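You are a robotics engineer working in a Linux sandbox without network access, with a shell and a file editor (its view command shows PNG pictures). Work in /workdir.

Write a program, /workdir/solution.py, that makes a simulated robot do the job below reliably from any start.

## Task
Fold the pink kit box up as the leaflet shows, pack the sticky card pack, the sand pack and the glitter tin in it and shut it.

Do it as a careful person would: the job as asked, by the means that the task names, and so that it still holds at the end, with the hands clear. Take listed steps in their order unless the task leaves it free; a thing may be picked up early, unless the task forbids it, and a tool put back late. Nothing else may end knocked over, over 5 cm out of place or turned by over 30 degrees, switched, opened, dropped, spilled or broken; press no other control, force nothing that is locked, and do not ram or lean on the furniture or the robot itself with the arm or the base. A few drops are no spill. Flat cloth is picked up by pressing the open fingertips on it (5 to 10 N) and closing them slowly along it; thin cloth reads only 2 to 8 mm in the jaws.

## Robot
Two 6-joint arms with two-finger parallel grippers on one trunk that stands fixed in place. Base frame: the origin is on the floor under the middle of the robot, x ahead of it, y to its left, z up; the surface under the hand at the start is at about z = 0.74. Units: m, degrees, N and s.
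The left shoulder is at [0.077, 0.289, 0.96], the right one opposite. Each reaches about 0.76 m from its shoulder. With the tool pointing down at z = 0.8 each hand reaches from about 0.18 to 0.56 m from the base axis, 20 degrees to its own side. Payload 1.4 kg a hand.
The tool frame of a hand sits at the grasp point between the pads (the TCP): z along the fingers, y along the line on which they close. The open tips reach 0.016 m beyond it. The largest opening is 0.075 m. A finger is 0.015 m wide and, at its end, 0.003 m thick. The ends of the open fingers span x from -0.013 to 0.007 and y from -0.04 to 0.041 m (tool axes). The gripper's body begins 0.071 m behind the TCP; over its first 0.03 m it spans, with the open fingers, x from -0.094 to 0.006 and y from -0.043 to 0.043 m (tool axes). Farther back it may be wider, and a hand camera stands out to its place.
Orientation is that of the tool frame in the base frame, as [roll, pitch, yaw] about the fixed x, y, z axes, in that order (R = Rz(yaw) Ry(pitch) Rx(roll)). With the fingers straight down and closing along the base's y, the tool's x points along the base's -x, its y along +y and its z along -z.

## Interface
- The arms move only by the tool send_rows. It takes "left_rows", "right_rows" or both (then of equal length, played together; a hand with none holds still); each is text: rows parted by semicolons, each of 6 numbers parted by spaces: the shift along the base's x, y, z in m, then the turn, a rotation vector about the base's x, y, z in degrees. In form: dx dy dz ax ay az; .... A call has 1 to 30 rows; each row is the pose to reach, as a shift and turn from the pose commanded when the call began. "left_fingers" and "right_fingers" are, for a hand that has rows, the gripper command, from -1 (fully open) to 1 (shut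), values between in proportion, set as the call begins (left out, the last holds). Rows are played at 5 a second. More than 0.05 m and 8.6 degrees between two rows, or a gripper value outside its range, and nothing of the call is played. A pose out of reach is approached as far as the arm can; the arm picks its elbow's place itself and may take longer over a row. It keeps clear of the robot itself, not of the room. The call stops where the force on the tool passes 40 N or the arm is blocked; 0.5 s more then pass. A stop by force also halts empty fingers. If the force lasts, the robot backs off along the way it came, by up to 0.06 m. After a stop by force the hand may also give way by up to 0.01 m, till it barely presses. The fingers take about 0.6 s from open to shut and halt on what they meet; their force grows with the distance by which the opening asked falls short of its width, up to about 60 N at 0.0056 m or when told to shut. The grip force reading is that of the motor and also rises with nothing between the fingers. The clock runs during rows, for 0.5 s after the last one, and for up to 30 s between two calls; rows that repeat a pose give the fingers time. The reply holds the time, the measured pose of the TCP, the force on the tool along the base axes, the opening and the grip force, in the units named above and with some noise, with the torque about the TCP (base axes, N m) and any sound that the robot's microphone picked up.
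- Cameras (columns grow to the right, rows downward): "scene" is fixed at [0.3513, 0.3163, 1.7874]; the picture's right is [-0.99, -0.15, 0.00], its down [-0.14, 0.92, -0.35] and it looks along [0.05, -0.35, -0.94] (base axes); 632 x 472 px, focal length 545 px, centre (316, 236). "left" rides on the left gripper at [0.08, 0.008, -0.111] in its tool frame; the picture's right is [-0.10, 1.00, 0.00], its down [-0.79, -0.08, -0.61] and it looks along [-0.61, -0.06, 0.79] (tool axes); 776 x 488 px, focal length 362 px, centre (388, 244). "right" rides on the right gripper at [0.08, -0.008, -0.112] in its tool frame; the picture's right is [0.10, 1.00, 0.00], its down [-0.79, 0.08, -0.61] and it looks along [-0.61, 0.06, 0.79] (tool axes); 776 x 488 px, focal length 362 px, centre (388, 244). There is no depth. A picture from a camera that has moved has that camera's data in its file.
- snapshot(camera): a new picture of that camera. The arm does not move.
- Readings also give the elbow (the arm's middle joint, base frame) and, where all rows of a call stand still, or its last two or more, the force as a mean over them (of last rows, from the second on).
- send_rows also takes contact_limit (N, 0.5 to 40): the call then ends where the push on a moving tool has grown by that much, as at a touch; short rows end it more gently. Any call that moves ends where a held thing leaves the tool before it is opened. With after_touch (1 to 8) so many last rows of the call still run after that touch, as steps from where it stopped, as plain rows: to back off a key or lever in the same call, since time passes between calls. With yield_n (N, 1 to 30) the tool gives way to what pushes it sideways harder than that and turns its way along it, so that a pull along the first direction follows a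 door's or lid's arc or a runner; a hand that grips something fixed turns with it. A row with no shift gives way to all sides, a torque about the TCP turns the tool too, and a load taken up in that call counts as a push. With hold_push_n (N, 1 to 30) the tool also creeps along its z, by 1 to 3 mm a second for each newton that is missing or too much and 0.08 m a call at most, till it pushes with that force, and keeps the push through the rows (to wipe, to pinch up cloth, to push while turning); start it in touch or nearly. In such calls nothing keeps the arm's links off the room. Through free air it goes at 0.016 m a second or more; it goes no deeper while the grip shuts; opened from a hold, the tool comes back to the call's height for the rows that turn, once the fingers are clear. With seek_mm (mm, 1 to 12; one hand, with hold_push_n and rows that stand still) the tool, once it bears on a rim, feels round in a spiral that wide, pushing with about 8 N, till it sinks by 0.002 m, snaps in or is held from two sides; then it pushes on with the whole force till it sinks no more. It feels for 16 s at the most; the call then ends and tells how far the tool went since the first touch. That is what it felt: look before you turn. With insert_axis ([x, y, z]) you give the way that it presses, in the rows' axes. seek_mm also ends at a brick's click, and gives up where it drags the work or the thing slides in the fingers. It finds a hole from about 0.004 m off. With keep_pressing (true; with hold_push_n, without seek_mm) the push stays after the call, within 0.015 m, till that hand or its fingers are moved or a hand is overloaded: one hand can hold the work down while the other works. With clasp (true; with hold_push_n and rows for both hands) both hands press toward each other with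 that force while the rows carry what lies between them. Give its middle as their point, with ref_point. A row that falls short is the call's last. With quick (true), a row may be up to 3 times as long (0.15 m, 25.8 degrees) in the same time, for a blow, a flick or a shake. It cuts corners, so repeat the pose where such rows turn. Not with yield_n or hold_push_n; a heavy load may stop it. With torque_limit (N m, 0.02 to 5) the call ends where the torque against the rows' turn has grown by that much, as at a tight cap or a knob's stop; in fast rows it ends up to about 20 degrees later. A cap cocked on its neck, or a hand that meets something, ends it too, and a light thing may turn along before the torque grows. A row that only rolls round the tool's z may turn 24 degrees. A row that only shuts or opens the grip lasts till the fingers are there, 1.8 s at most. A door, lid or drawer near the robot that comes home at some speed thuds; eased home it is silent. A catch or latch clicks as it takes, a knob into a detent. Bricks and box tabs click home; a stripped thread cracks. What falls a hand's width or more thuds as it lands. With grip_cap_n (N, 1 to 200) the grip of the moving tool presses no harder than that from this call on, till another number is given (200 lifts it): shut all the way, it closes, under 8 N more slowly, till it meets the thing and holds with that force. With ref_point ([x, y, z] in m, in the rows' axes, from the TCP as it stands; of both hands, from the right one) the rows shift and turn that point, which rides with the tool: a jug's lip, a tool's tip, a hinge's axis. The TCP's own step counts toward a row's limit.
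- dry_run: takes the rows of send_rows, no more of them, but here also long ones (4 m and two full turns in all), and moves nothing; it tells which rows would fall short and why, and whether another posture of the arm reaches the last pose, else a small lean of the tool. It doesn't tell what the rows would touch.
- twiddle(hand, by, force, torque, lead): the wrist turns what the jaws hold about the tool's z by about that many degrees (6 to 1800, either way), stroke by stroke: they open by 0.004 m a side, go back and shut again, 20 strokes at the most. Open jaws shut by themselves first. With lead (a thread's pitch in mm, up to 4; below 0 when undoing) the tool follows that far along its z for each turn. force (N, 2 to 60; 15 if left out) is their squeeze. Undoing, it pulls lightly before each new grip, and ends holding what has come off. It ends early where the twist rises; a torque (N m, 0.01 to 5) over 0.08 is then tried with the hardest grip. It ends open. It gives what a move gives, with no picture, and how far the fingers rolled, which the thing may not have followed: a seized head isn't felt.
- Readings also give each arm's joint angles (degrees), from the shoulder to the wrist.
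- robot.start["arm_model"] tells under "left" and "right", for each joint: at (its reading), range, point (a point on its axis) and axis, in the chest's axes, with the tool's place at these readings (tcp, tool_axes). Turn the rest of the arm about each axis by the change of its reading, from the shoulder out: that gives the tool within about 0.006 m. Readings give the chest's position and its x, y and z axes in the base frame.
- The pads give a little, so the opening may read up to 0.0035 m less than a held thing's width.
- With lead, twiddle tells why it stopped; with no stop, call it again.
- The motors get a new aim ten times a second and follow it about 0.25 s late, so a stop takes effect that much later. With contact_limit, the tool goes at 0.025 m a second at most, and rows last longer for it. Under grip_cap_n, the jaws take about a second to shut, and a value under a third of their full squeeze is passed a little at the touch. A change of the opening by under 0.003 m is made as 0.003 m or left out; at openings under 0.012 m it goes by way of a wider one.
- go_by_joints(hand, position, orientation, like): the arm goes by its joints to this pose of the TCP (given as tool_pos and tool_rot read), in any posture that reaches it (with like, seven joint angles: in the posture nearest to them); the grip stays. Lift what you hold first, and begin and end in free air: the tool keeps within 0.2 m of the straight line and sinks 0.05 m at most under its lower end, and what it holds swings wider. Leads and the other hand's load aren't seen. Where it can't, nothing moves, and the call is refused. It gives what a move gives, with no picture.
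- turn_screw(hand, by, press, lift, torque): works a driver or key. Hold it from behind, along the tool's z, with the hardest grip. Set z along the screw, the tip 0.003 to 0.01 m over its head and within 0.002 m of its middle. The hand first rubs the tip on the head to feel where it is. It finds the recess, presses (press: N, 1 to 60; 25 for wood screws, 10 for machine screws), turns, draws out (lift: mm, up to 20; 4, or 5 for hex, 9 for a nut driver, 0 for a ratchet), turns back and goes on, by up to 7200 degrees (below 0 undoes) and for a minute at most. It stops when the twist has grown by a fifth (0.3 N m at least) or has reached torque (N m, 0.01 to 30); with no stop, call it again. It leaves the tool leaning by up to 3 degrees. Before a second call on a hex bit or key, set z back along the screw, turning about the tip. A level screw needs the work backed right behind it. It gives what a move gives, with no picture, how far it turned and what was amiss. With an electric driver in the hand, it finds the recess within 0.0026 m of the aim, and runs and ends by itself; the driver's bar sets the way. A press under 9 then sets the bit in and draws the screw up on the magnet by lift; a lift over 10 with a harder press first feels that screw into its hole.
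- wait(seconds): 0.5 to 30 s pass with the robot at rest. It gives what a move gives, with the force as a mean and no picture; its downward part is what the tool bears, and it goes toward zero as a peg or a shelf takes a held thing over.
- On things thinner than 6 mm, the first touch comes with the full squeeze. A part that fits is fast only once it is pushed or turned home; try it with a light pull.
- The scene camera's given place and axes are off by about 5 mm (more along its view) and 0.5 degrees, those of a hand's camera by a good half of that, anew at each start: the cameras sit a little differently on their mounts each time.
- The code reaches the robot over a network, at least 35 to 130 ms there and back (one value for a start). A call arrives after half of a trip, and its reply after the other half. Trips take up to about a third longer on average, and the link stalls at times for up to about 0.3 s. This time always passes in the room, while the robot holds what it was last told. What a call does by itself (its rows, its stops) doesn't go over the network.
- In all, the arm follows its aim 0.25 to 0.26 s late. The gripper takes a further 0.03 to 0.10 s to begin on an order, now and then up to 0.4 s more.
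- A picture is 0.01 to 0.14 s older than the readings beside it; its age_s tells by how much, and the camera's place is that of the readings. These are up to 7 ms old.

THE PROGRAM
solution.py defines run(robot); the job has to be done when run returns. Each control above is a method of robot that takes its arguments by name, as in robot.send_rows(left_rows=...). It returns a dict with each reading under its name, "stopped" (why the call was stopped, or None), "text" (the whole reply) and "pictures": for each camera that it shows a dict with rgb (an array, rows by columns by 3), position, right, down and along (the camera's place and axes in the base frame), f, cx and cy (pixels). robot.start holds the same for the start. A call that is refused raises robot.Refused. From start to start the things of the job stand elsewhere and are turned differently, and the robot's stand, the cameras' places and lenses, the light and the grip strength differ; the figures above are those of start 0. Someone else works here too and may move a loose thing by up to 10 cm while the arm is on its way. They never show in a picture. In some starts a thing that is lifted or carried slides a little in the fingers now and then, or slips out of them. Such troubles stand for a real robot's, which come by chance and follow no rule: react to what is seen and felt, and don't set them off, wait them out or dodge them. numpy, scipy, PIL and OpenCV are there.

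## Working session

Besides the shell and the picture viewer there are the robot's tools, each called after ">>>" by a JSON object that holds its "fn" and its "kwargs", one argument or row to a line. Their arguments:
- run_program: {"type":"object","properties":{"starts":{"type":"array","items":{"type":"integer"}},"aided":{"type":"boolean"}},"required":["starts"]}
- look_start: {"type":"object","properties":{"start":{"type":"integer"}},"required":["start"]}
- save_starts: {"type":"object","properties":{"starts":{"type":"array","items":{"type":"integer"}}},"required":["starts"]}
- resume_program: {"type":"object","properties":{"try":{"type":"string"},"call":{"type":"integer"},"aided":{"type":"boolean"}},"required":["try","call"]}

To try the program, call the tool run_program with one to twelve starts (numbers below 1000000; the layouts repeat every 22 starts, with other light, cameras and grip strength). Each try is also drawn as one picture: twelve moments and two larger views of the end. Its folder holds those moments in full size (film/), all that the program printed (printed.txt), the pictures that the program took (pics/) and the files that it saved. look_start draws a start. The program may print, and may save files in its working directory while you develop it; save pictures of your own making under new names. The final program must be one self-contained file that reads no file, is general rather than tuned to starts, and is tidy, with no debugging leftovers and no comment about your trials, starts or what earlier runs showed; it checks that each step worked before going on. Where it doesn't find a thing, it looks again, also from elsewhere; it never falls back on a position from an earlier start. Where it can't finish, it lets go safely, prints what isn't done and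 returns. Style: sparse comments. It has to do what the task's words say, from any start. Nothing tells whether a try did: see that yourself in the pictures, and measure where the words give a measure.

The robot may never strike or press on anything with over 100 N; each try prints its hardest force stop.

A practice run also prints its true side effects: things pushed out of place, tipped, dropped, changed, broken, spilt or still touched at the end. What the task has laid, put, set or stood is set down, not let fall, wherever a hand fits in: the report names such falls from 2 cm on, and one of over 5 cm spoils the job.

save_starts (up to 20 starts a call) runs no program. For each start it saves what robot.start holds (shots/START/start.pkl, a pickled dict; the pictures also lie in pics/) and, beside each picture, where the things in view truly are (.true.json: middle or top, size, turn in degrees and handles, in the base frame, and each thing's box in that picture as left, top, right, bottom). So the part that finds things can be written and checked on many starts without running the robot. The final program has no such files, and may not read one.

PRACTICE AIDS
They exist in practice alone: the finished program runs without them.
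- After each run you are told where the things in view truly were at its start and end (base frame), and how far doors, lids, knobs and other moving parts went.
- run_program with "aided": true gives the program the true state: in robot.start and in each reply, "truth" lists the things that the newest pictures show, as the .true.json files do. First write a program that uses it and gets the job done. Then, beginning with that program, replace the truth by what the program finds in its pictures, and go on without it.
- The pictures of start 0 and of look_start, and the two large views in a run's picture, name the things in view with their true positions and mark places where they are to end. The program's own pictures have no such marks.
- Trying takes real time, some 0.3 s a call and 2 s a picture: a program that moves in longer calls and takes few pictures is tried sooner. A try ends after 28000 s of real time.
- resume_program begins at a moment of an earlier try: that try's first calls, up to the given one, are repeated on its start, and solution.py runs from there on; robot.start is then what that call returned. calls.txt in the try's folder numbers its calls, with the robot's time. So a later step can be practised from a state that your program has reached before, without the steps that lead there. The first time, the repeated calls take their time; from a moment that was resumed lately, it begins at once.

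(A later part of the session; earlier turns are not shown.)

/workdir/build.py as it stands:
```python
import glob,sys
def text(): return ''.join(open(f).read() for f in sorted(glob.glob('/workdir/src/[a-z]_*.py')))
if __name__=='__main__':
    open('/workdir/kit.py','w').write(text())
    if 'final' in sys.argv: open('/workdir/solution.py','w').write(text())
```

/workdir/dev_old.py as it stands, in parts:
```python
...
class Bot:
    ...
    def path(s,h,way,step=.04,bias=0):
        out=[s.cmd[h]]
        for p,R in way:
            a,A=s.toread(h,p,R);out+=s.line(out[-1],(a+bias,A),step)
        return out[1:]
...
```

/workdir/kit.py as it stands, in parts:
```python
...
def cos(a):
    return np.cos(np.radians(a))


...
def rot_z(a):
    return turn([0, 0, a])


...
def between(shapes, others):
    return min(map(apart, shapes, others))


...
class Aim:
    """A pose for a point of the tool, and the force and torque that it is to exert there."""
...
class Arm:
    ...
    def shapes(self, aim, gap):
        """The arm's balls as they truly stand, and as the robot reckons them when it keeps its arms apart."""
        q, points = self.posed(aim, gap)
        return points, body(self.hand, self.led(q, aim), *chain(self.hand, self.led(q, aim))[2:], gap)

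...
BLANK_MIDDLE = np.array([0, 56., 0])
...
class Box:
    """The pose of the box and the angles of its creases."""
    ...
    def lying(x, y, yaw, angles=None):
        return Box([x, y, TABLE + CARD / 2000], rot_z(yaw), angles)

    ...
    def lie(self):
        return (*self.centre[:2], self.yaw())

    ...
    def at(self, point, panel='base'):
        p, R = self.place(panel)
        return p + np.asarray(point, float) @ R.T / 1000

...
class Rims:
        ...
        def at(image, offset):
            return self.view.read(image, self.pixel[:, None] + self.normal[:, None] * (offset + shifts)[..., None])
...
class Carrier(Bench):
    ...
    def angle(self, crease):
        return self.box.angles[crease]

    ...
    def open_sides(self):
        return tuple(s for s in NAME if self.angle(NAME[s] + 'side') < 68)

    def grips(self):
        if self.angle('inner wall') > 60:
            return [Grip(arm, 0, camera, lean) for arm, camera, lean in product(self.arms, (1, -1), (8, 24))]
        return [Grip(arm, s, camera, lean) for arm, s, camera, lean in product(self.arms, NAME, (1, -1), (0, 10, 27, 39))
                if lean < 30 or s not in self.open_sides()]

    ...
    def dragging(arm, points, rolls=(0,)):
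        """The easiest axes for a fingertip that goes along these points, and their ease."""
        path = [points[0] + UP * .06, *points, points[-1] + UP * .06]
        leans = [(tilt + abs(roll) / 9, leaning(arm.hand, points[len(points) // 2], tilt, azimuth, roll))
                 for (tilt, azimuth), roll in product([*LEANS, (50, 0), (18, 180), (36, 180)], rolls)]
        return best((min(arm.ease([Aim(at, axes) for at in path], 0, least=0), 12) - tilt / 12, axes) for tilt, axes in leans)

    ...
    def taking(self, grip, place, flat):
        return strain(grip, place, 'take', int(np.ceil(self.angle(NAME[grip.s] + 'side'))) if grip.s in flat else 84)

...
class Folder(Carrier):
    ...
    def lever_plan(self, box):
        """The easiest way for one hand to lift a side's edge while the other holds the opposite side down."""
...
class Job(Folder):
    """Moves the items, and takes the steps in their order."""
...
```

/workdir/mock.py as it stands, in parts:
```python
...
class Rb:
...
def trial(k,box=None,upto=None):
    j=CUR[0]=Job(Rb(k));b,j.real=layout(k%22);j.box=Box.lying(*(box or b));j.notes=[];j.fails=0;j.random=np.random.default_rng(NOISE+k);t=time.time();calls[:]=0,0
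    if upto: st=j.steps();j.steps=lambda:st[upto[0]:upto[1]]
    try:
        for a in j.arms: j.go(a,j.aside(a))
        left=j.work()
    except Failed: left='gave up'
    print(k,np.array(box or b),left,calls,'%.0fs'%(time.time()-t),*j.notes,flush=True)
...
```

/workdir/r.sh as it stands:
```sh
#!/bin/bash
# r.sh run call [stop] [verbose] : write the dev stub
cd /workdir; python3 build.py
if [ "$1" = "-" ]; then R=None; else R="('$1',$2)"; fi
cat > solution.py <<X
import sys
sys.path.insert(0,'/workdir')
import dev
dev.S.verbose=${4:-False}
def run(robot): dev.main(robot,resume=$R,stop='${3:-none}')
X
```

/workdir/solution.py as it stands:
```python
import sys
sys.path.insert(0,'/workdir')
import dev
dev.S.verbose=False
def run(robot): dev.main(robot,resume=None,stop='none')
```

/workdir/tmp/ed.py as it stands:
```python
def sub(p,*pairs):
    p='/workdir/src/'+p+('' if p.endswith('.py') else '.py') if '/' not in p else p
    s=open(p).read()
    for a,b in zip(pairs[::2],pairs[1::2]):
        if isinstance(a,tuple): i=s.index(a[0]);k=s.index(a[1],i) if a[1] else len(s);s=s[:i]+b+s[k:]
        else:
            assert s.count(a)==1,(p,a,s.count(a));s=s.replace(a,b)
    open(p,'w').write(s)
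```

```bash
cd /workdir; cat > tmp/t1.py <<'X'
import sys
sys.path.insert(0,'/workdir')
from mock import *
j=Job(Rb(7));j.box=Box.lying(.45,-.08,-28,{'left side':38,'right side':15})
for yaw in (-70,-53,-45,-28,-10,0,15,30):
  for x,y in ((.45,-.08),(.42,-.07),(.39,-.07),(.36,-.05),(.45,0)):
    j.box=Box.lying(x,y,yaw,{'left side':38,'right side':15})
    print(yaw,x,y,[(g.arm.hand[0],g.s,g.camera,g.lean,round(v,1)) for g in j.grips() if (v:=j.taking(g,j.box.lie(),j.open_sides()))<np.inf])
X
python3 tmp/t1.py
```

```text
-70 0.45 -0.08 [('l', -1, -1, 0, 0.0), ('l', -1, -1, 10, 0.0), ('l', -1, -1, 27, 0.0), ('r', -1, -1, 27, np.float64(21.0)), ('r', 1, -1, 10, np.float64(4.5)), ('r', 1, -1, 27, 0.0)]
-70 0.42 -0.07 [('l', -1, 1, 0, np.float64(54.5)), ('l', -1, -1, 0, 0.0), ('l', -1, -1, 10, 0.0), ('l', -1, -1, 27, np.float64(3.8)), ('r', 1, -1, 10, 0.0), ('r', 1, -1, 27, 0.0)]
-70 0.39 -0.07 [('l', -1, -1, 0, 0.0), ('l', -1, -1, 10, np.float64(1.9)), ('r', 1, -1, 0, np.float64(27.0)), ('r', 1, -1, 10, 0.0), ('r', 1, -1, 27, 0.0)]
-70 0.36 -0.05 [('l', -1, -1, 0, np.float64(26.4)), ('r', 1, -1, 0, 0.0), ('r', 1, -1, 10, 0.0), ('r', 1, -1, 27, 0.0)]
-70 0.45 0 [('l', -1, -1, 0, 0.0), ('l', -1, -1, 10, 0.0), ('l', -1, -1, 27, 0.0), ('r', 1, -1, 10, 0.0), ('r', 1, -1, 27, 0.0)]
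-53 0.45 -0.08 [('l', -1, 1, 10, np.float64(0.0)), ('l', -1, 1, 27, np.float64(10.1)), ('l', -1, -1, 0, 0.0), ('l', -1, -1, 10, 0.0), ('r', -1, -1, 10, np.float64(2.2))]
-53 0.42 -0.07 [('l', -1, 1, 27, np.float64(4.1)), ('l', -1, -1, 0, np.float64(0.4)), ('l', -1, -1, 10, np.float64(57.8)), ('r', -1, -1, 10, np.float64(37.2)), ('r', 1, -1, 27, 0.0)]
-53 0.39 -0.07 [('l', -1, 1, 27, np.float64(0.8)), ('r', 1, -1, 27, 0.0)]
-53 0.36 -0.05 [('r', 1, -1, 27, 0.0)]
-53 0.45 0 [('l', -1, 1, 10, np.float64(3.4)), ('l', -1, -1, 0, 0.0), ('l', -1, -1, 10, 0.0), ('r', 1, -1, 27, np.float64(1.8))]
-45 0.45 -0.08 [('l', -1, 1, 27, 0.0), ('l', -1, -1, 0, 0.0), ('l', -1, -1, 10, np.float64(12.9)), ('r', -1, -1, 10, np.float64(2.0))]
-45 0.42 -0.07 [('l', -1, 1, 27, np.float64(1.5))]
-45 0.39 -0.07 [('r', 1, -1, 27, np.float64(12.9))]
-45 0.36 -0.05 [('r', 1, -1, 27, 0.0)]
-45 0.45 0 [('l', -1, 1, 27, np.float64(33.1)), ('l', -1, -1, 0, 0.0)]
-28 0.45 -0.08 []
-28 0.42 -0.07 []
-28 0.39 -0.07 []
-28 0.36 -0.05 []
-28 0.45 0 []
-10 0.45 -0.08 []
-10 0.42 -0.07 []
-10 0.39 -0.07 []
-10 0.36 -0.05 []
-10 0.45 0 []
0 0.45 -0.08 []
0 0.42 -0.07 []
0 0.39 -0.07 []
0 0.36 -0.05 []
0 0.45 0 []
15 0.45 -0.08 []
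15 0.42 -0.07 []
15 0.39 -0.07 []
15 0.36 -0.05 []
15 0.45 0 []
30 0.45 -0.08 []
30 0.42 -0.07 []
30 0.39 -0.07 []
30 0.36 -0.05 []
30 0.45 0 []
```

```bash
cd /workdir; cat > tmp/t1.py <<'X'
import sys
sys.path.insert(0,'/workdir')
from mock import *
self=j=Job(Rb(7));j.box=Box.lying(.45,-.08,-28,{'left side':38,'right side':15})
middle, yaw = self.box.at(BLANK_MIDDLE), self.box.yaw()
spots = sorted([(0, -30, 1.2), (0, 170, 1.2)], key=lambda spot: -self.box.at(spot)[1]);print(middle,spots)
for spin, x, y in product((-25,-45,-65), (.4, .43, .46), (-.08, -.02, .03)):
    shift = np.array([x, y, middle[2]]) - middle
    boxes = [Box(middle + shift * t - rot_z(yaw + spin * t) @ BLANK_MIDDLE / 1000, rot_z(yaw + spin * t), self.box.angles) for t in np.linspace(0, 1, 11)]
    team=list(zip(self.arms, spots))
    eases, leans = zip(*[self.dragging(arm, [box.at(spot) for box in boxes[::2]]) for arm, spot in team])
    fingers=[(*member, axes) for member, axes in zip(team, leans)]
    b=[500 * between(*[arm.shapes(Aim(box.at(spot), axes), 0) for arm, spot, axes in fingers]) - 12 for box in boxes[::2]] if min(eases)>0 else None
    print(spin,x,y,np.array(eases),np.array(b),np.array(boxes[7].lie()),min(50, *(self.taking(grip, boxes[7].lie(), self.open_sides()) for grip in self.grips())))
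X
python3 tmp/t1.py; grep -E "===" runs/09[01]_start51/out.txt | head -30
```

```text
[ 0.48 -0.03  0.74] [(0, 170, 1.2), (0, -30, 1.2)]
-25 0.4 -0.08 [10.5 12. ] [ 6.18  4.72  4.07  0.05 -3.85 -6.86] [  0.38  -0.1  -45.5 ] 50
-25 0.4 -0.02 [10.5 12. ] [ 4.59  3.77  1.27 -3.35 -6.88 -8.71] [  0.38  -0.06 -45.5 ] 0.23655942953412512
-25 0.4 0.03 [10.5 12. ] [ 3.47  3.25 -1.02 -5.6  -8.38 -8.89] [  0.38  -0.03 -45.5 ] 0.0
-25 0.43 -0.08 [ 9. 12.] [13.67  8.9   4.84  1.74 -0.72 -4.58] [  0.4  -0.1 -45.5] 50
-25 0.43 -0.02 [10.5 12. ] [ 4.83  4.15  2.05 -2.55 -6.26 -8.54] [  0.4   -0.06 -45.5 ] 50
-25 0.43 0.03 [10.5 12. ] [ 3.68  3.56 -0.27 -4.92 -8.04 -9.19] [  0.4   -0.03 -45.5 ] 2.0545536298563474
-25 0.46 -0.08 [ 9. 12.] [14.03  9.43  5.47  2.38  0.26 -3.52] [  0.42  -0.1  -45.5 ] 2.483862491132242e-06
-25 0.46 -0.02 [ 9. 12.] [11.98  7.16  3.32  0.8  -2.66 -5.83] [  0.42  -0.06 -45.5 ] 0.026032907735740202
-25 0.46 0.03 [10.5 12. ] [ 3.89  3.9   0.47 -4.23 -7.6  -9.26] [  0.42  -0.03 -45.5 ] 0.1256901697930176
-45 0.4 -0.08 [ 9. 12.] [ 12.3    4.17  -0.43  -4.95 -16.47 -25.38] [  0.37  -0.09 -59.5 ] 0.0
-45 0.4 -0.02 [10.5 12. ] [ 4.11  1.87 -5.48 -8.88 -8.19 -6.65] [  0.37  -0.05 -59.5 ] 0.0
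-45 0.4 0.03 [10.5 12. ] [ 3.12  0.2  -6.97 -9.03 -6.9  -8.58] [  0.37  -0.02 -59.5 ] 0.0
-45 0.43 -0.08 [ 9. 12.] [ 12.73   4.69  -0.04  -4.41 -16.01 -25.25] [  0.4   -0.09 -59.5 ] 0.0
-45 0.43 -0.02 [ 9. 12.] [ 10.72   2.98  -1.39  -9.11 -20.49 -29.37] [  0.4   -0.05 -59.5 ] 0.0
-45 0.43 0.03 [10.5 12. ] [ 3.31  0.79 -6.59 -9.21 -8.04 -9.87] [  0.4   -0.02 -59.5 ] 0.0
-45 0.46 -0.08 [ 9. 12.] [ 13.14   5.2    0.36  -4.11 -15.52 -25.13] [  0.42  -0.09 -59.5 ] 0.0
-45 0.46 -0.02 [ 9. 12.] [ 11.16   3.46  -1.06  -8.48 -20.26 -29.79] [  0.42  -0.05 -59.5 ] 0.0
-45 0.46 0.03 [ 9. 12.] [  9.73   2.38  -3.2  -12.52 -23.24 -31.78] [  0.42  -0.02 -59.5 ] 0.0
-65 0.4 -0.08 [ 9. 12.] [ 11.4    1.    -4.05 -19.52 -29.35 -30.48] [  0.37  -0.08 -73.5 ] 0.0
-65 0.4 -0.02 [ 9. 12.] [  9.49   0.07  -7.89 -22.37 -27.94 -32.86] [  0.37  -0.04 -73.5 ] 0.0
-65 0.4 0.03 [10.5 12. ] [  2.89  -3.52  -8.85  -5.4  -12.27 -26.87] [  0.37  -0.   -73.5 ] 0.0
-65 0.43 -0.08 [ 8.36 12.  ] [ 11.85   1.44  -3.62 -19.53 -30.58 -32.83] [  0.39  -0.08 -73.5 ] 0.0
-65 0.43 -0.02 [ 9. 12.] [  9.95   0.43  -7.46 -22.53 -29.75 -35.64] [  0.39  -0.04 -73.5 ] 0.0
-65 0.43 0.03 [ 9. 12.] [  8.61  -0.02 -10.91 -25.71 -27.62 -35.92] [  0.39  -0.   -73.5 ] 0.0
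-65 0.46 -0.08 [-2.17 12.  ] None [  0.41  -0.08 -73.5 ] 0.0
-65 0.46 -0.02 [ 9. 12.] [ 10.4    0.8   -7.08 -22.73 -31.32 -38.49] [  0.41  -0.04 -73.5 ] 0.0
-65 0.46 0.03 [ 9.  10.8] [  9.05   0.28 -10.5  -25.75 -29.45 -38.85] [  0.41  -0.   -73.5 ] 0.0
runs/090_start51/out.txt:=== #74 clear_table  t=122 real=80 [508 -113 -10]
runs/090_start51/out.txt:=== #106 clear_table  t=165 real=117 [509 -114 -10]
runs/090_start51/out.txt:=== #138 clear_table  t=208 real=153 [508 -114 -10]
runs/090_start51/out.txt:=== #170 fold_sides  t=248 real=184 [509 -114 -10]
runs/090_start51/out.txt:=== #193 fold_sides  t=283 real=232 [389 -127 -42]
runs/090_start51/out.txt:=== #232 fold_sides  t=338 real=294 [384 -134 -41]
runs/090_start51/out.txt:=== #246 fold_sides  t=358 real=314 [419 -23 -43]
runs/090_start51/out.txt:=== #266 fold_sides  t=394 real=364 [332 -37 -62]
runs/090_start51/out.txt:=== #292 fold_sides  t=434 real=413 [369 -91 -135]
runs/090_start51/out.txt:=== #331 fold_ears  t=489 real=476 [409 -13 -179]
runs/090_start51/out.txt:=== #354 fold_ears  t=519 real=513 [408 -13 -179]
runs/090_start51/out.txt:=== #377 fold_ears  t=548 real=550 [412 -14 -180]
runs/090_start51/out.txt:=== #400 fold_ears  t=579 real=591 [415 -15 -180]
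runs/090_start51/out.txt:=== #423 fold_front  t=608 real=638 [417 -14 -179]
runs/090_start51/out.txt:=== #483 fold_front  t=674 real=748 [420 -16 -180]
runs/090_start51/out.txt:=== #542 fold_front  t=740 real=845 [419 -16 180]
runs/091_start51/out.txt:=== #332 fold_ears  t=490 real=1 [409 -13 -179]
runs/091_start51/out.txt:=== #355 fold_ears  t=520 real=42 [410 -13 -179]
runs/091_start51/out.txt:=== #378 fold_ears  t=550 real=78 [414 -13 -179]
runs/091_start51/out.txt:=== #401 fold_ears  t=580 real=114 [415 -15 -179]
runs/091_start51/out.txt:=== #423 fold_front  t=609 real=151 [418 -14 -179]
runs/091_start51/out.txt:=== #488 press_tabs  t=682 real=277 [422 -13 -180]
runs/091_start51/out.txt:=== #500 raise_back  t=697 real=289 [421 -13 -180]
```

```bash
cd /workdir; sed -i 's/spots = sorted(\[(0, -30, 1.2), (0, 170, 1.2)\], key=lambda spot: -self.box.at(spot)\[1\]);print/spots = sorted([(0, -92, 1.2), (0, 215, 1.2)], key=lambda spot: -self.box.at(spot)[1]);print/' tmp/t1.py; python3 tmp/t1.py; cat tmp/rnd.py
```

```text
[ 0.48 -0.03  0.74] [(0, 215, 1.2), (0, -92, 1.2)]
-25 0.4 -0.08 [ 9.   10.44] [78.3  76.04 73.28 69.47 63.8  58.64] [  0.38  -0.1  -45.5 ] 50
-25 0.4 -0.02 [10.5 10.5] [74.52 72.79 68.91 64.88 60.12 54.81] [  0.38  -0.06 -45.5 ] 0.23655942953412512
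-25 0.4 0.03 [10.5 10.5] [72.92 70.55 66.16 61.37 56.08 49.96] [  0.38  -0.03 -45.5 ] 0.0
-25 0.43 -0.08 [ 9. 12.] [62.13 57.86 54.25 51.46 49.09 42.26] [  0.4  -0.1 -45.5] 50
-25 0.43 -0.02 [ 9. 12.] [60.04 55.49 51.9  49.55 42.62 35.38] [  0.4   -0.06 -45.5 ] 50
-25 0.43 0.03 [10.5 12. ] [59.22 56.82 51.63 47.62 43.76 40.66] [  0.4   -0.03 -45.5 ] 2.0545536298563474
-25 0.46 -0.08 [ 9. 12.] [62.6  58.46 54.95 52.19 49.78 42.99] [  0.42  -0.1  -45.5 ] 2.483862491132242e-06
-25 0.46 -0.02 [ 9. 12.] [60.55 56.12 52.58 50.18 43.32 35.96] [  0.42  -0.06 -45.5 ] 0.026032907735740202
-25 0.46 0.03 [ 9. 12.] [59.16 54.56 51.18 46.   38.24 29.04] [  0.42  -0.03 -45.5 ] 0.1256901697930176
-45 0.4 -0.08 [9. 9.] [86.75 80.88 73.88 65.26 51.84 37.13] [  0.37  -0.09 -59.5 ] 0.0
-45 0.4 -0.02 [9.   7.13] [82.82 76.97 69.53 57.48 42.96 29.01] [  0.37  -0.05 -59.5 ] 0.0
-45 0.4 0.03 [9.   9.74] [71.41 63.94 52.97 43.14 27.78 12.07] [  0.37  -0.02 -59.5 ] 0.0
-45 0.43 -0.08 [ 8.09 10.5 ] [76.23 72.11 62.91 53.92 42.65 27.95] [  0.4   -0.09 -59.5 ] 0.0
-45 0.43 -0.02 [ 9.  10.5] [73.86 68.97 58.   49.23 34.8  19.46] [  0.4   -0.05 -59.5 ] 0.0
-45 0.43 0.03 [ 9.   11.67] [57.09 50.51 41.81 27.36 16.38 11.41] [  0.4   -0.02 -59.5 ] 0.0
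-45 0.46 -0.08 [-4.44 12.  ] None [  0.42  -0.09 -59.5 ] 0.0
-45 0.46 -0.02 [ 9. 12.] [58.85 52.01 45.86 32.42 19.78 11.13] [  0.42  -0.05 -59.5 ] 0.0
-45 0.46 0.03 [ 9. 12.] [57.63 51.01 42.19 27.61 15.96  8.6 ] [  0.42  -0.02 -59.5 ] 0.0
-65 0.4 -0.08 [-1.53  6.77] None [  0.37  -0.08 -73.5 ] 0.0
-65 0.4 -0.02 [9.   7.66] [71.08 58.62 45.72 27.4   7.71 -0.32] [  0.37  -0.04 -73.5 ] 0.0
-65 0.4 0.03 [ 9.  10.5] [69.92 55.59 42.93 22.1   3.96 -3.31] [  0.37  -0.   -73.5 ] 0.0
-65 0.43 -0.08 [-9.01 10.5 ] None [  0.39  -0.08 -73.5 ] 0.0
-65 0.43 -0.02 [ 5.88 10.5 ] [71.8  60.24 47.16 28.46  7.96 -4.15] [  0.39  -0.04 -73.5 ] 0.0
-65 0.43 0.03 [ 9.   10.97] [55.75 48.43 29.9  15.43  8.83 -3.3 ] [  0.39  -0.   -73.5 ] 0.0
-65 0.46 -0.08 [-1.54 12.  ] None [  0.41  -0.08 -73.5 ] 0.0
-65 0.46 -0.02 [-3.55 12.  ] None [  0.41  -0.04 -73.5 ] 0.0
-65 0.46 0.03 [ 4.8 12. ] [ 56.26  48.75  30.08  14.78   5.05 -12.41] [  0.41  -0.   -73.5 ] 0.0
import sys;sys.path.insert(0,'/workdir')
from mock import *
r=np.random.default_rng(int(sys.argv[1]))
for k in range(int(sys.argv[2])):
    b,_=layout(k%22);a=r.uniform(0,360);d=r.uniform(.03,.1)
    trial(k,box=(b[0]+d*cos(a),b[1]+d*sin(a),b[2]+r.uniform(-15,15)),upto=(1,2))
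```

```bash
cd /workdir; cat > tmp/e1.py <<'X'
import sys;sys.path.insert(0,'/workdir/tmp')
from ed import sub
sub('g_fold',"""        spots = sorted([(0, -30, 1.2), (0, 170, 1.2)], key=lambda spot: -self.box.at(spot)[1])
""","""        spots = sorted([(0, -90 if self.angle('front wall') < 10 else -30, 1.2), (0, 210, 1.2)],
                       key=lambda spot: -self.box.at(spot)[1])
""")
X
python3 tmp/e1.py; python3 build.py; cat > tmp/rnd2.py <<'X'
import sys;sys.path.insert(0,'/workdir')
from mock import *
r=np.random.default_rng(int(sys.argv[1]))
for k in range(int(sys.argv[2])):
    yaw=r.uniform(-40,40)+180*(k%3==2);m=np.array([r.uniform(.4,.54),r.uniform(-.14,.1)])-(rot_z(yaw)@BLANK_MIDDLE)[:2]/1000
    trial(k,box=(*m,yaw),upto=(1,2))
X
(NOISE=1 python3 tmp/rnd2.py 1 12 > tmp/m0.txt 2>&1 &  (python3 mock.py '[7,17,0,4,13]' '(1,2)'; NOISE=2 python3 tmp/rnd2.py 2 7) > tmp/m1.txt 2>&1; wait); cut -c1-250 tmp/m0.txt tmp/m1.txt
```

```text
0 [ 0.53 -0.16  0.95] [] [85, 650] 29s DRAG(45 -6 -31) lever(l -1 -1 -12) DRAG(42 -6 -49) l-1(34 -9 -60)3 fold_sides 17s r1(34 -9 -61)0 r1(37 -9 -135)5 l-1(42 -2 180)3 l-1(42 -2 180)0
1 [ 0.48 -0.08 35.89] [] [57, 420] 4s lever(r -1 1 0) r-1(44 -12 135)8 r-1(44 -12 135)0 r1(42 -9 120)1 r1(42 -2 180)4
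2 [  0.43   0.04 206.22] [] [67, 505] 9s DRAG(42 -2 -136) lever(r 1 -1 -12) r1(43 -1 150)6 r1(43 -1 120)2 r-1(42 -2 180)4 r-1(42 -2 180)0
3 [  0.47  -0.06 -37.8 ] [] [55, 394] 19s lever(l -1 -1 0) r-1(34 -5 -60)4 r-1(34 -5 -60)0 fold_sides 17s r1(34 -4 -61)0 r1(33 3 -90)2
4 [  0.5   -0.12 -13.62] [] [65, 480] 23s DRAG(45 -8 -31) lever(l -1 -1 -12) r-1(34 -5 -60)4 r-1(34 -5 -60)0 fold_sides 16s r1(34 -5 -58)0 r1(33 3 -90)3
5 [  0.42   0.01 176.28] [] [67, 533] 9s DRAG(46 2 145) lever(l 1 1 0) l1(41 3 -150)5 l1(39 -1 135)5 r-1(42 -2 180)3 r-1(42 -2 180)0
6 [  0.41  -0.01 -23.72] [] [85, 559] 18s DRAG(40 -1 -41) lever(r 1 -1 25) DRAG(38 -0 -54) r1(39 -0 -50)0 r1(36 -0 -50)1 r1(34 -1 -120)5 l-1(42 -2 180)4 l-1(42 -2 180)0
7 [  0.45   0.04 -17.57] [] [87, 646] 28s DRAG(43 0 -35) lever(l -1 -1 -12) DRAG(42 -0 -49) l-1(34 3 -60)3 fold_sides 16s r1(34 -1 -45)2 r1(34 -1 -120)5 l-1(42 -2 180)4 l-1(42 -2 180)0
8 [  0.47   0.03 216.93] [] [57, 427] 5s lever(r 1 -1 0) r1(40 3 150)7 r1(42 3 120)2 r-1(42 -2 180)4 r-1(42 -2 180)0
9 [  0.41   0.04 -17.85] [] [73, 503] 13s DRAG(36 1 -49) lever(r 1 -1 12) r1(37 1 -50)0 r1(37 1 -50)0 r1(34 -1 -120)6 l-1(42 -2 180)4 l-1(42 -2 180)0
10 [ 0.42 -0.05  1.29] [] [77, 559] 15s DRAG(46 -2 33) lever(r -1 1 -12) r-1(39 -1 45)2 fold_sides 8s l1(42 -1 60)1 l1(43 -1 120)4 r-1(42 -2 180)4 r-1(42 -2 180)0
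11 [  0.46   0.13 202.13] [] [65, 478] 9s DRAG(43 9 -140) lever(r 1 -1 -12) l1(34 7 -135)3 l1(34 7 -135)0 l-1(42 -2 180)4 l-1(42 -2 180)0
7 [  0.51  -0.12 -10.  ] [] [85, 633] 28s DRAG(45 -8 -28) lever(l -1 -1 -12) DRAG(43 -6 -45) l-1(34 -9 -60)3 fold_sides 16s r1(34 -9 -60)0 r1(37 -9 -135)5 l-1(42 -2 180)3 l-1(42 -2 180)0
17 [  0.48  -0.17 -11.  ] [] [69, 512] 27s DRAG(43 -13 -42) lever(l -1 -1 -12) r-1(34 -13 -60)4 r-1(33 -13 -75)1 fold_sides 19s r1(34 -13 -60)1 r1(37 -12 -135)5
0 [  0.51  -0.08 -17.  ] [] [55, 415] 21s lever(l -1 1 25) l-1(43 -5 60)7 l-1(43 -5 60)0 fold_sides 19s l1(43 -5 60)0 l1(43 -5 105)3
4 [  0.51  -0.07 -25.  ] [] [55, 400] 20s lever(l -1 -1 -12) r-1(34 -5 -60)5 r-1(34 -5 -60)0 fold_sides 18s r1(34 -5 -60)0 r1(33 3 -90)2
13 [ 0.4  -0.12 29.  ] [] [74, 549] 14s DRAG(44 -8 29) lever(r -1 1 -12) DRAG(44 -6 46) r-1(44 -12 135)6 r-1(44 -12 135)0 r1(42 -9 120)1 r1(42 -2 180)4
0 [  0.42   0.   -19.07] [] [65, 481] 12s DRAG(37 0 -51) lever(r 1 -1 12) r1(36 2 -52)0 r1(37 3 -135)6 l-1(42 -2 180)3 l-1(42 -2 180)0
1 [  0.45  -0.01 -32.65] [] [75, 527] 12s lever(l -1 -1 -12) DRAG(40 -1 -49) r1(40 0 -49)0 r1(36 0 -49)1 r1(34 -1 -120)5 l-1(42 -2 180)4 l-1(42 -2 180)0
2 [  0.43  -0.02 155.03] [] [74, 551] 12s DRAG(47 -3 155) lever(l 1 1 -12) DRAG(47 -4 136) r1(40 -1 135)2 r1(39 -1 135)1 r-1(42 -2 180)3 r-1(42 -2 180)0
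3 [ 0.49 -0.16 12.59] [] [67, 501] 10s DRAG(49 -9 30) lever(r -1 1 0) r-1(44 -12 135)8 r-1(44 -12 135)0 r1(42 -9 120)1 r1(42 -2 180)4
4 [ 0.49 -0.09 -5.39] [] [77, 557] 15s DRAG(49 -8 26) lever(r -1 1 0) r-1(39 -1 45)4 l1(42 -1 60)1 l1(43 -1 120)4 r-1(42 -2 180)4 r-1(42 -2 180)0
5 [  0.53   0.08 190.65] [] [55, 397] 5s lever(r 1 1 25) l1(34 -1 -135)6 l1(34 -1 -135)0 l-1(42 -2 180)3 l-1(42 -2 180)0
6 [ 0.42 -0.11 -8.67] [] [69, 494] 11s DRAG(46 -12 37) lever(r -1 1 -12) r-1(43 -13 120)7 r-1(44 -12 135)1 r1(42 -9 120)1 r1(42 -2 180)4
```

```bash
cd /workdir; cat > tmp/e1.py <<'X'
import sys;sys.path.insert(0,'/workdir/tmp')
from ed import sub
sub('g_fold',"self.lever_plan(box)[0] or -8 * abs(cos(box.yaw()))","self.lever_plan(box)[0] - 8 * abs(cos(box.yaw()))")
X
python3 tmp/e1.py; python3 build.py; (python3 mock.py '[7,13,3,10,11]' '(1,2)' > tmp/m0.txt 2>&1 &  python3 mock.py '[17,20,21]' '(1,2)' > tmp/m1.txt 2>&1; NOISE=2 python3 tmp/rnd2.py 2 3 >>tmp/m1.txt; wait); cut -c1-250 tmp/m0.txt tmp/m1.txt; ./r.sh - 0; cat sm.py
```

```text
7 [  0.51  -0.12 -10.  ] [] [63, 474] 30s DRAG(43 -6 -56) fold_sides 9s lever(l -1 -1 0) r1(43 -6 -56)0 r1(43 -6 -56)0 fold_sides 19s l-1(34 -1 -150)8 l-1(34 -1 -150)0
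13 [ 0.4  -0.12 29.  ] [] [67, 491] 13s DRAG(44 -11 60) lever(r -1 1 0) l1(43 -5 60)1 l1(43 -5 120)4 r-1(42 -2 180)4 r-1(42 -2 180)0
3 [   0.34   -0.06 -117.  ] [] [74, 517] 24s DRAG(37 -6 -117) lever(l -1 -1 0) l-1(33 -9 -90)3 fold_sides 18s r1(34 -9 -60)2 r1(34 -5 -120)4 l-1(42 -2 180)4 l-1(42 -2 180)0
10 [ 0.4  -0.05 69.  ] [] [64, 470] 11s DRAG(46 -4 69) lever(r -1 1 0) l1(43 -5 60)2 l1(43 -5 120)4 r-1(42 -2 180)4 r-1(42 -2 180)0
11 [ 0.4  -0.17 69.  ] [] [66, 450] 10s DRAG(46 -12 69) lever(r -1 1 0) r-1(43 -13 120)4 r-1(44 -12 135)1 r1(42 -9 120)1 r1(42 -2 180)4
17 [  0.48  -0.17 -11.  ] [] [63, 495] 32s DRAG(42 -8 -57) fold_sides 9s lever(l -1 -1 0) r1(42 -8 -57)0 r1(42 -8 -57)0 fold_sides 20s l-1(34 -1 -150)8 l-1(34 -1 -150)0
20 [  0.42  -0.01 107.  ] [] [64, 445] 9s DRAG(44 -5 107) lever(l 1 1 0) r-1(43 -9 120)2 r-1(43 -13 120)1 r1(43 -13 120)0 r1(42 -2 180)4
21 [  0.31  -0.12 -78.  ] [] [64, 452] 7s DRAG(36 -10 -78) lever(r 1 -1 0) r1(34 -9 -60)2 r1(34 -5 -120)4 l-1(42 -2 180)4 l-1(42 -2 180)0
0 [  0.42   0.   -19.07] [] [65, 470] 15s DRAG(36 -6 -65) fold_sides 9s lever(r 1 -1 0) r1(36 -7 -64)0 r1(37 -9 -135)6 l-1(42 -2 180)3 l-1(42 -2 180)0
1 [  0.45  -0.01 -32.65] [] [75, 527] 13s lever(l -1 -1 -12) DRAG(40 -1 -49) r1(40 0 -49)0 r1(36 0 -49)1 r1(34 -1 -120)5 l-1(42 -2 180)4 l-1(42 -2 180)0
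2 [  0.43  -0.02 155.03] [] [65, 473] 11s DRAG(47 -5 124) lever(l 1 1 0) r1(48 -4 122)0 r1(43 -4 122)2 r-1(42 -2 180)4 r-1(42 -2 180)0
import sys,glob,re
for R in sorted(sum((glob.glob('/workdir/runs/%s*'%p) for p in sys.argv[1:]),[])):
    try: lines=open(R+'/out.txt').read().split('\n')
    except OSError: continue
    print('##',R.split('/')[-1]);cur=None;out=[]
    def flush():
        if cur: out.append('%s %s%s'%(cur['h'],' '.join('%s=%s'%(k,v[-1] if max(v)-v[-1]<12 else '%d>%d'%(max(v),v[-1])) for k,v in cur['a'].items() if max(map(abs,v))>12),''.join(cur['x'])))
    for l in lines:
        if m:=re.match(r'=== #(\d+) (\w+)',l): flush();cur=dict(h='#%s %s'%(m[1],m[2].replace('fold_','').replace('clear_table','clr')),a={},x=[]);continue
        if cur is None: cur=dict(h='',a={},x=[])
        n=l.split(' ')[0]
        for k,v in re.findall(r' ([a-z]+)=(-?\d+)\b',l):
            if n[:1]=='#' and k not in('t','real','calls'): cur['a'].setdefault(k,[]).append(int(v))
        if 'HEARD' in l: cur['x'].append(' ('+re.sub(r"[^a-z ]",'',l.split('HEARD')[1])[:28].strip()+')')
        if 'STOP' in l: cur['x'].append('\n    %s %s STOP%s'%(n,l.split(' ')[1],l.split('STOP')[1][:70]))
        if 'SHORT' in l: cur['x'].append('\n    %s SHORT %s'%(n,l.split('(row')[-1][:90]))
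        if 'APART' in l and int(re.search(r'APART (-?\d+)',l)[1])<-3: cur['x'].append(' %s APART%s'%(n,re.search(r'APART (-?\d+)',l)[1]))
        if l.startswith('!!!'): cur['x'].append('\n    '+re.sub(r'stopped in row.*measured one','stop',l)[:150]+'\n   ')
        if 'LOOK FAILED' in l or 'NONE' in l or ' learn ' in l and 'False' in l: cur['x'].append(' [%s]'%' '.join(l.split(' ')[:5])[:32])
        if m:=re.search(r'look (\w+) ([\d.]+) .*err\[(-?\d+) (-?\d+)\] (-?\d+)((?: [a-z]+[+-]\d+)*)',l):
            big=[w for w in m[6].split() if abs(int(re.search(r'[+-]\d+',w)[0]))>9]
            if max(abs(int(m[3])),abs(int(m[4])))>6 or abs(int(m[5]))>3 or big: cur['x'].append(' [%s %s err %s %s %s %s]'%(n,m[1],m[3],m[4],m[5],' '.join(big)))
        if l.startswith(('LEFT','END','halted','Trace')) or 'Error' in l: flush();cur=None;out.append(l[:170])
    flush();print(' | '.join(o for o in out if o.strip()))
```

>>> {"fn": "run_program", "kwargs": {
  "starts": [61,64,73,79,69,76,77,87,66,70,72,83],
  "aided": true
}}

```text
start 61: the program ran to its end; ended at 1070 s after 705 calls; force stops 0; side effects: none; picture: runs/095_start61/film.png
truly, at the start (base frame, m): pink kit box middle [0.483, -0.165, 0.741], turned -11.0 degrees; sticky card pack middle [0.376, -0.447, 0.748], turned -148.0 degrees; pink kit box inside top [0.483, -0.163, 0.743], turned -11.0 degrees; sand pack middle [0.451, 0.235, 0.749], turned -87.0 degrees; glitter tin middle [0.524, 0.25, 0.749], turned -32.0 degrees; pink kit box left front ear middle [0.367, -0.238, 0.741], turned to -0.0 degrees (shut 90.0, open 0.0); pink kit box left side middle [0.386, -0.145, 0.741], turned to -0.0 degrees (shut 90.0, open 0.0); pink kit box front wall middle [0.465, -0.255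, 0.741], turned to -0.0 degrees (shut 90.0, open 0.0); pink kit box wall top middle [0.46, -0.28, 0.741], turned to -0.0 degrees (shut 90.0, open 0.0); pink kit box inner wall middle [0.455, -0.305, 0.741], turned to 0.0 degrees (shut 90.0, open 0.0); pink kit box left back ear middle [0.404, -0.056, 0.741], turned to 0.0 degrees (shut 90.0, open 0.0); pink kit box back wall middle [0.501, -0.075, 0.741], turned to -0.0 degrees (shut 90.0, open 0.0); pink kit box left lid wing middle [0.432, 0.03, 0.741], turned to 0.0 degrees (shut 90.0, open 0.0); pink kit box right front ear middle [0.562, -0.277, 0.741], turned to -0.0 degrees (shut 90.0, open 0.0); pink kit box right side middle [0.58, -0.184, 0.741], turned to -0.0 degrees (shut 90.0, open 0.0); pink kit box lid middle [0.518, 0.01, 0.741], turned to 0.0 degrees (shut 90.0, open 0.0)
truly, at the end (base frame, m): pink kit box wall top middle [0.42, 0.063, 0.787], turned to 82.6 degrees (shut 90.0, open 0.0); pink kit box back wall middle [0.42, -0.074, 0.764], turned to 87.2 degrees (shut 90.0, open 0.0); pink kit box front wall middle [0.42, 0.066, 0.764], turned to 89.4 degrees (shut 90.0, open 0.0); pink kit box inner wall middle [0.42, 0.059, 0.765], turned to 96.5 degrees (shut 90.0, open 0.0); pink kit box lid middle [0.42, -0.01, 0.785], turned to 93.8 degrees (shut 90.0, open 0.0); pink kit box right lid wing middle [0.347, -0.008, 0.768], turned to 87.7 degrees (shut 90.0, open 0.0); pink kit box right side middle [0.343, -0.003, 0.764], turned to 89.3 degrees (shut 90.0, open 0.0); pink kit box left side middle [0.496, -0.003, 0.764], turned to 89.3 degrees (shut 90.0, open 0.0)
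truly, parts that move: pink kit box left front ear turns from 90 (shut) to 0 (open) degrees: -0 at the start, -32.5 to 156.2 on the way, 89.6 at the end; pink kit box left side turns from 90 (shut) to 0 (open) degrees: -0 at the start, -0 to 149.8 on the way, 89.3 at the end; pink kit box front wall turns from 90 (shut) to 0 (open) degrees: -0 at the start, -0.3 to 90.6 on the way, 89.4 at the end; pink kit box wall top turns from 90 (shut) to 0 (open) degrees: -0 at the start, -0 to 96.7 on the way, 82.6 at the end; pink kit box inner wall turns from 90 (shut) to 0 (open) degrees: 0 at the start, 0 to 109.5 on the way, 96.5 at the end; pink kit box left back ear turns from 90 (shut) to 0 (open) degrees: 0 at the start, -33.1 to 163.1 on the way, 89.3 at the end; pink kit box back wall turns from 90 (shut) to 0 (open) degrees: -0 at the start, -0.8 to 90.6 on the way, 87.2 at the end; pink kit box left lid wing turns from 90 (shut) to 0 (open) degrees: 0 at the start, 0 to 154 on the way, 87.7 at the end

start 64: the program ran to its end; ended at 1097 s after 766 calls; force stops 0; side effects: none; picture: runs/095_start64/film.png
truly, at the start (base frame, m): pink kit box middle [0.417, -0.015, 0.741], turned 107.0 degrees; sticky card pack middle [0.363, -0.315, 0.748], turned -85.0 degrees; pink kit box inside top [0.415, -0.015, 0.743], turned 107.0 degrees; sand pack middle [0.249, 0.199, 0.749], turned -101.0 degrees; glitter tin middle [0.417, 0.258, 0.749], turned -19.0 degrees; pink kit box right side middle [0.388, 0.08, 0.741], turned to -0.0 degrees (shut 90.0, open 0.0); pink kit box lid middle [0.247, -0.067, 0.741], turned to 0.0 degrees (shut 90.0, open 0.0); pink kit box back wall middle [0.329, -0.042, 0.741], turned to -0.0 degrees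 (shut 90.0, open 0.0); pink kit box left lid wing middle [0.27, -0.153, 0.741], turned to 0.0 degrees (shut 90.0, open 0.0); pink kit box right front ear middle [0.478, 0.108, 0.741], turned to -0.0 degrees (shut 90.0, open 0.0); pink kit box right back ear middle [0.301, 0.053, 0.741], turned to 0.0 degrees (shut 90.0, open 0.0); pink kit box lid flap middle [0.168, -0.092, 0.741], turned to 0.0 degrees (shut 90.0, open 0.0); pink kit box right lid wing middle [0.218, 0.017, 0.741], turned to 0.0 degrees (shut 90.0, open 0.0); pink kit box left back ear middle [0.359, -0.136, 0.741], turned to 0.0 degrees (shut 90.0, open 0.0); pink kit box left side middle [0.446, -0.109, 0.741], turned to -0.0 degrees (shut 90.0, open 0.0); pink kit box front wall middle [0.505, 0.012, 0.741], turned to -0.0 degrees (shut 90.0, open 0.0)
truly, at the end (base frame, m): pink kit box middle [0.418, -0.002, 0.741], turned 180.0 degrees; pink kit box wall top middle [0.418, 0.064, 0.787], turned to 79.0 degrees (shut 90.0, open 0.0); pink kit box front wall middle [0.418, 0.068, 0.764], turned to 89.5 degrees (shut 90.0, open 0.0); pink kit box back wall middle [0.418, -0.072, 0.764], turned to 87.2 degrees (shut 90.0, open 0.0); pink kit box inner wall middle [0.418, 0.06, 0.766], turned to 100.0 degrees (shut 90.0, open 0.0); pink kit box lid middle [0.418, -0.009, 0.786], turned to 93.2 degrees (shut 90.0, open 0.0); pink kit box right lid wing middle [0.345, -0.006, 0.769], turned to 87.6 degrees (shut 90.0, open 0.0); pink kit box right side middle [0.341, -0.002, 0.764], turned to 89.7 degrees (shut 90.0, open 0.0); pink kit box left side middle [0.495, -0.002, 0.764], turned to 89.2 degrees (shut 90.0, open 0.0)
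truly, parts that move: pink kit box right side turns from 90 (shut) to 0 (open) degrees: -0 at the start, -0 to 149 on the way, 89.7 at the end; pink kit box lid turns from 90 (shut) to 0 (open) degrees: 0 at the start, -1.5 to 93.2 on the way, 93.2 at the end; pink kit box back wall turns from 90 (shut) to 0 (open) degrees: -0 at the start, -0.9 to 90.6 on the way, 87.2 at the end; pink kit box left lid wing turns from 90 (shut) to 0 (open) degrees: 0 at the start, 0 to 154.2 on the way, 87.6 at the end; pink kit box right front ear turns from 90 (shut) to 0 (open) degrees: -0 at the start, -29.3 to 154.4 on the way, 89.6 at the end; pink kit box right back ear turns from 90 (shut) to 0 (open) degrees: 0 at the start, -29.8 to 159.3 on the way, 89.4 at the end; pink kit box lid flap turns from 90 (shut) to 0 (open) degrees: 0 at the start, -14.9 to 121.7 on the way, 86.4 at the end; pink kit box right lid wing turns from 90 (shut) to 0 (open) degrees: 0 at the start, 0 to 153.7 on the way, 87.6 at the end
Trouble: the sticky card pack has been moved
Trouble: stopped in row 26 (right hand): the held thing left the tool; the commanded pose is now the measured one

start 73: the program ran to its end; ended at 1029 s after 732 calls; force stops 0; side effects: none; picture: runs/095_start73/film.png
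truly, at the start (base frame, m): pink kit box middle [0.505, -0.118, 0.741], turned -10.0 degrees; sticky card pack middle [0.493, -0.405, 0.748], turned -63.0 degrees; pink kit box inside top [0.505, -0.116, 0.743], turned -10.0 degrees; sand pack middle [0.333, 0.137, 0.749], turned 91.0 degrees; glitter tin middle [0.612, 0.231, 0.749], turned 137.0 degrees; pink kit box left front ear middle [0.391, -0.193, 0.741], turned to -0.0 degrees (shut 90.0, open 0.0); pink kit box left side middle [0.408, -0.1, 0.741], turned to -0.0 degrees (shut 90.0, open 0.0); pink kit box inner wall middle [0.479, -0.259, 0.741], turned to 0.0 degrees (shut 90.0, open 0.0); pink kit box wall top middle [0.484, -0.234, 0.741], turned to -0.0 degrees (shut 90.0, open 0.0); pink kit box front wall middle [0.489, -0.208, 0.741], turned to -0.0 degrees (shut 90.0, open 0.0); pink kit box left lid wing middle [0.45, 0.076, 0.741], turned to 0.0 degrees (shut 90.0, open 0.0); pink kit box left back ear middle [0.424, -0.01, 0.741], turned to 0.0 degrees (shut 90.0, open 0.0); pink kit box right front ear middle [0.585, -0.228, 0.741], turned to -0.0 degrees (shut 90.0, open 0.0); pink kit box lid middle [0.537, 0.057, 0.741], turned to 0.0 degrees (shut 90.0, open 0.0); pink kit box lid flap middle [0.552, 0.138, 0.741], turned to 0.0 degrees (shut 90.0, open 0.0); pink kit box back wall middle [0.522, -0.028, 0.741], turned to -0.0 degrees (shut 90.0, open 0.0)
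truly, at the end (base frame, m): pink kit box middle [0.41, -0.002, 0.741], turned -179.0 degrees; pink kit box inside top [0.41, -0.004, 0.743], turned -179.0 degrees; pink kit box wall top middle [0.408, 0.064, 0.787], turned to 79.6 degrees (shut 90.0, open 0.0); pink kit box back wall middle [0.411, -0.072, 0.764], turned to 89.4 degrees (shut 90.0, open 0.0); pink kit box front wall middle [0.408, 0.067, 0.764], turned to 89.5 degrees (shut 90.0, open 0.0); pink kit box inner wall middle [0.408, 0.06, 0.766], turned to 99.4 degrees (shut 90.0, open 0.0); pink kit box lid flap middle [0.408, 0.056, 0.763], turned to 87.0 degrees (shut 90.0, open 0.0); pink kit box right lid wing middle [0.337, -0.007, 0.767], turned to 87.6 degrees (shut 90.0, open 0.0); pink kit box lid middle [0.41, -0.008, 0.784], turned to 93.1 degrees (shut 90.0, open 0.0); pink kit box right side middle [0.333, -0.004, 0.764], turned to 89.5 degrees (shut 90.0, open 0.0); pink kit box left side middle [0.486, -0.001, 0.764], turned to 89.5 degrees (shut 90.0, open 0.0)
truly, parts that move: pink kit box left front ear turns from 90 (shut) to 0 (open) degrees: -0 at the start, -32.8 to 161.7 on the way, 89.6 at the end; pink kit box left side turns from 90 (shut) to 0 (open) degrees: -0 at the start, -0 to 149.8 on the way, 89.5 at the end; pink kit box inner wall turns from 90 (shut) to 0 (open) degrees: 0 at the start, 0 to 107.2 on the way, 99.4 at the end; pink kit box wall top turns from 90 (shut) to 0 (open) degrees: -0 at the start, -0 to 96.8 on the way, 79.6 at the end; pink kit box front wall turns from 90 (shut) to 0 (open) degrees: -0 at the start, -0.8 to 90.6 on the way, 89.5 at the end; pink kit box left lid wing turns from 90 (shut) to 0 (open) degrees: 0 at the start, 0 to 154.1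 on the way, 87.6 at the end; pink kit box left back ear turns from 90 (shut) to 0 (open) degrees: 0 at the start, -33.4 to 165.4 on the way, 90.1 at the end; pink kit box right front ear turns from 90 (shut) to 0 (open) degrees: -0 at the start, -30.1 to 160.1 on the way, 89.6 at the end

start 79: the program ran to its end; ended at 461 s after 296 calls; force stops 0; side effects: none; picture: runs/095_start79/film.png
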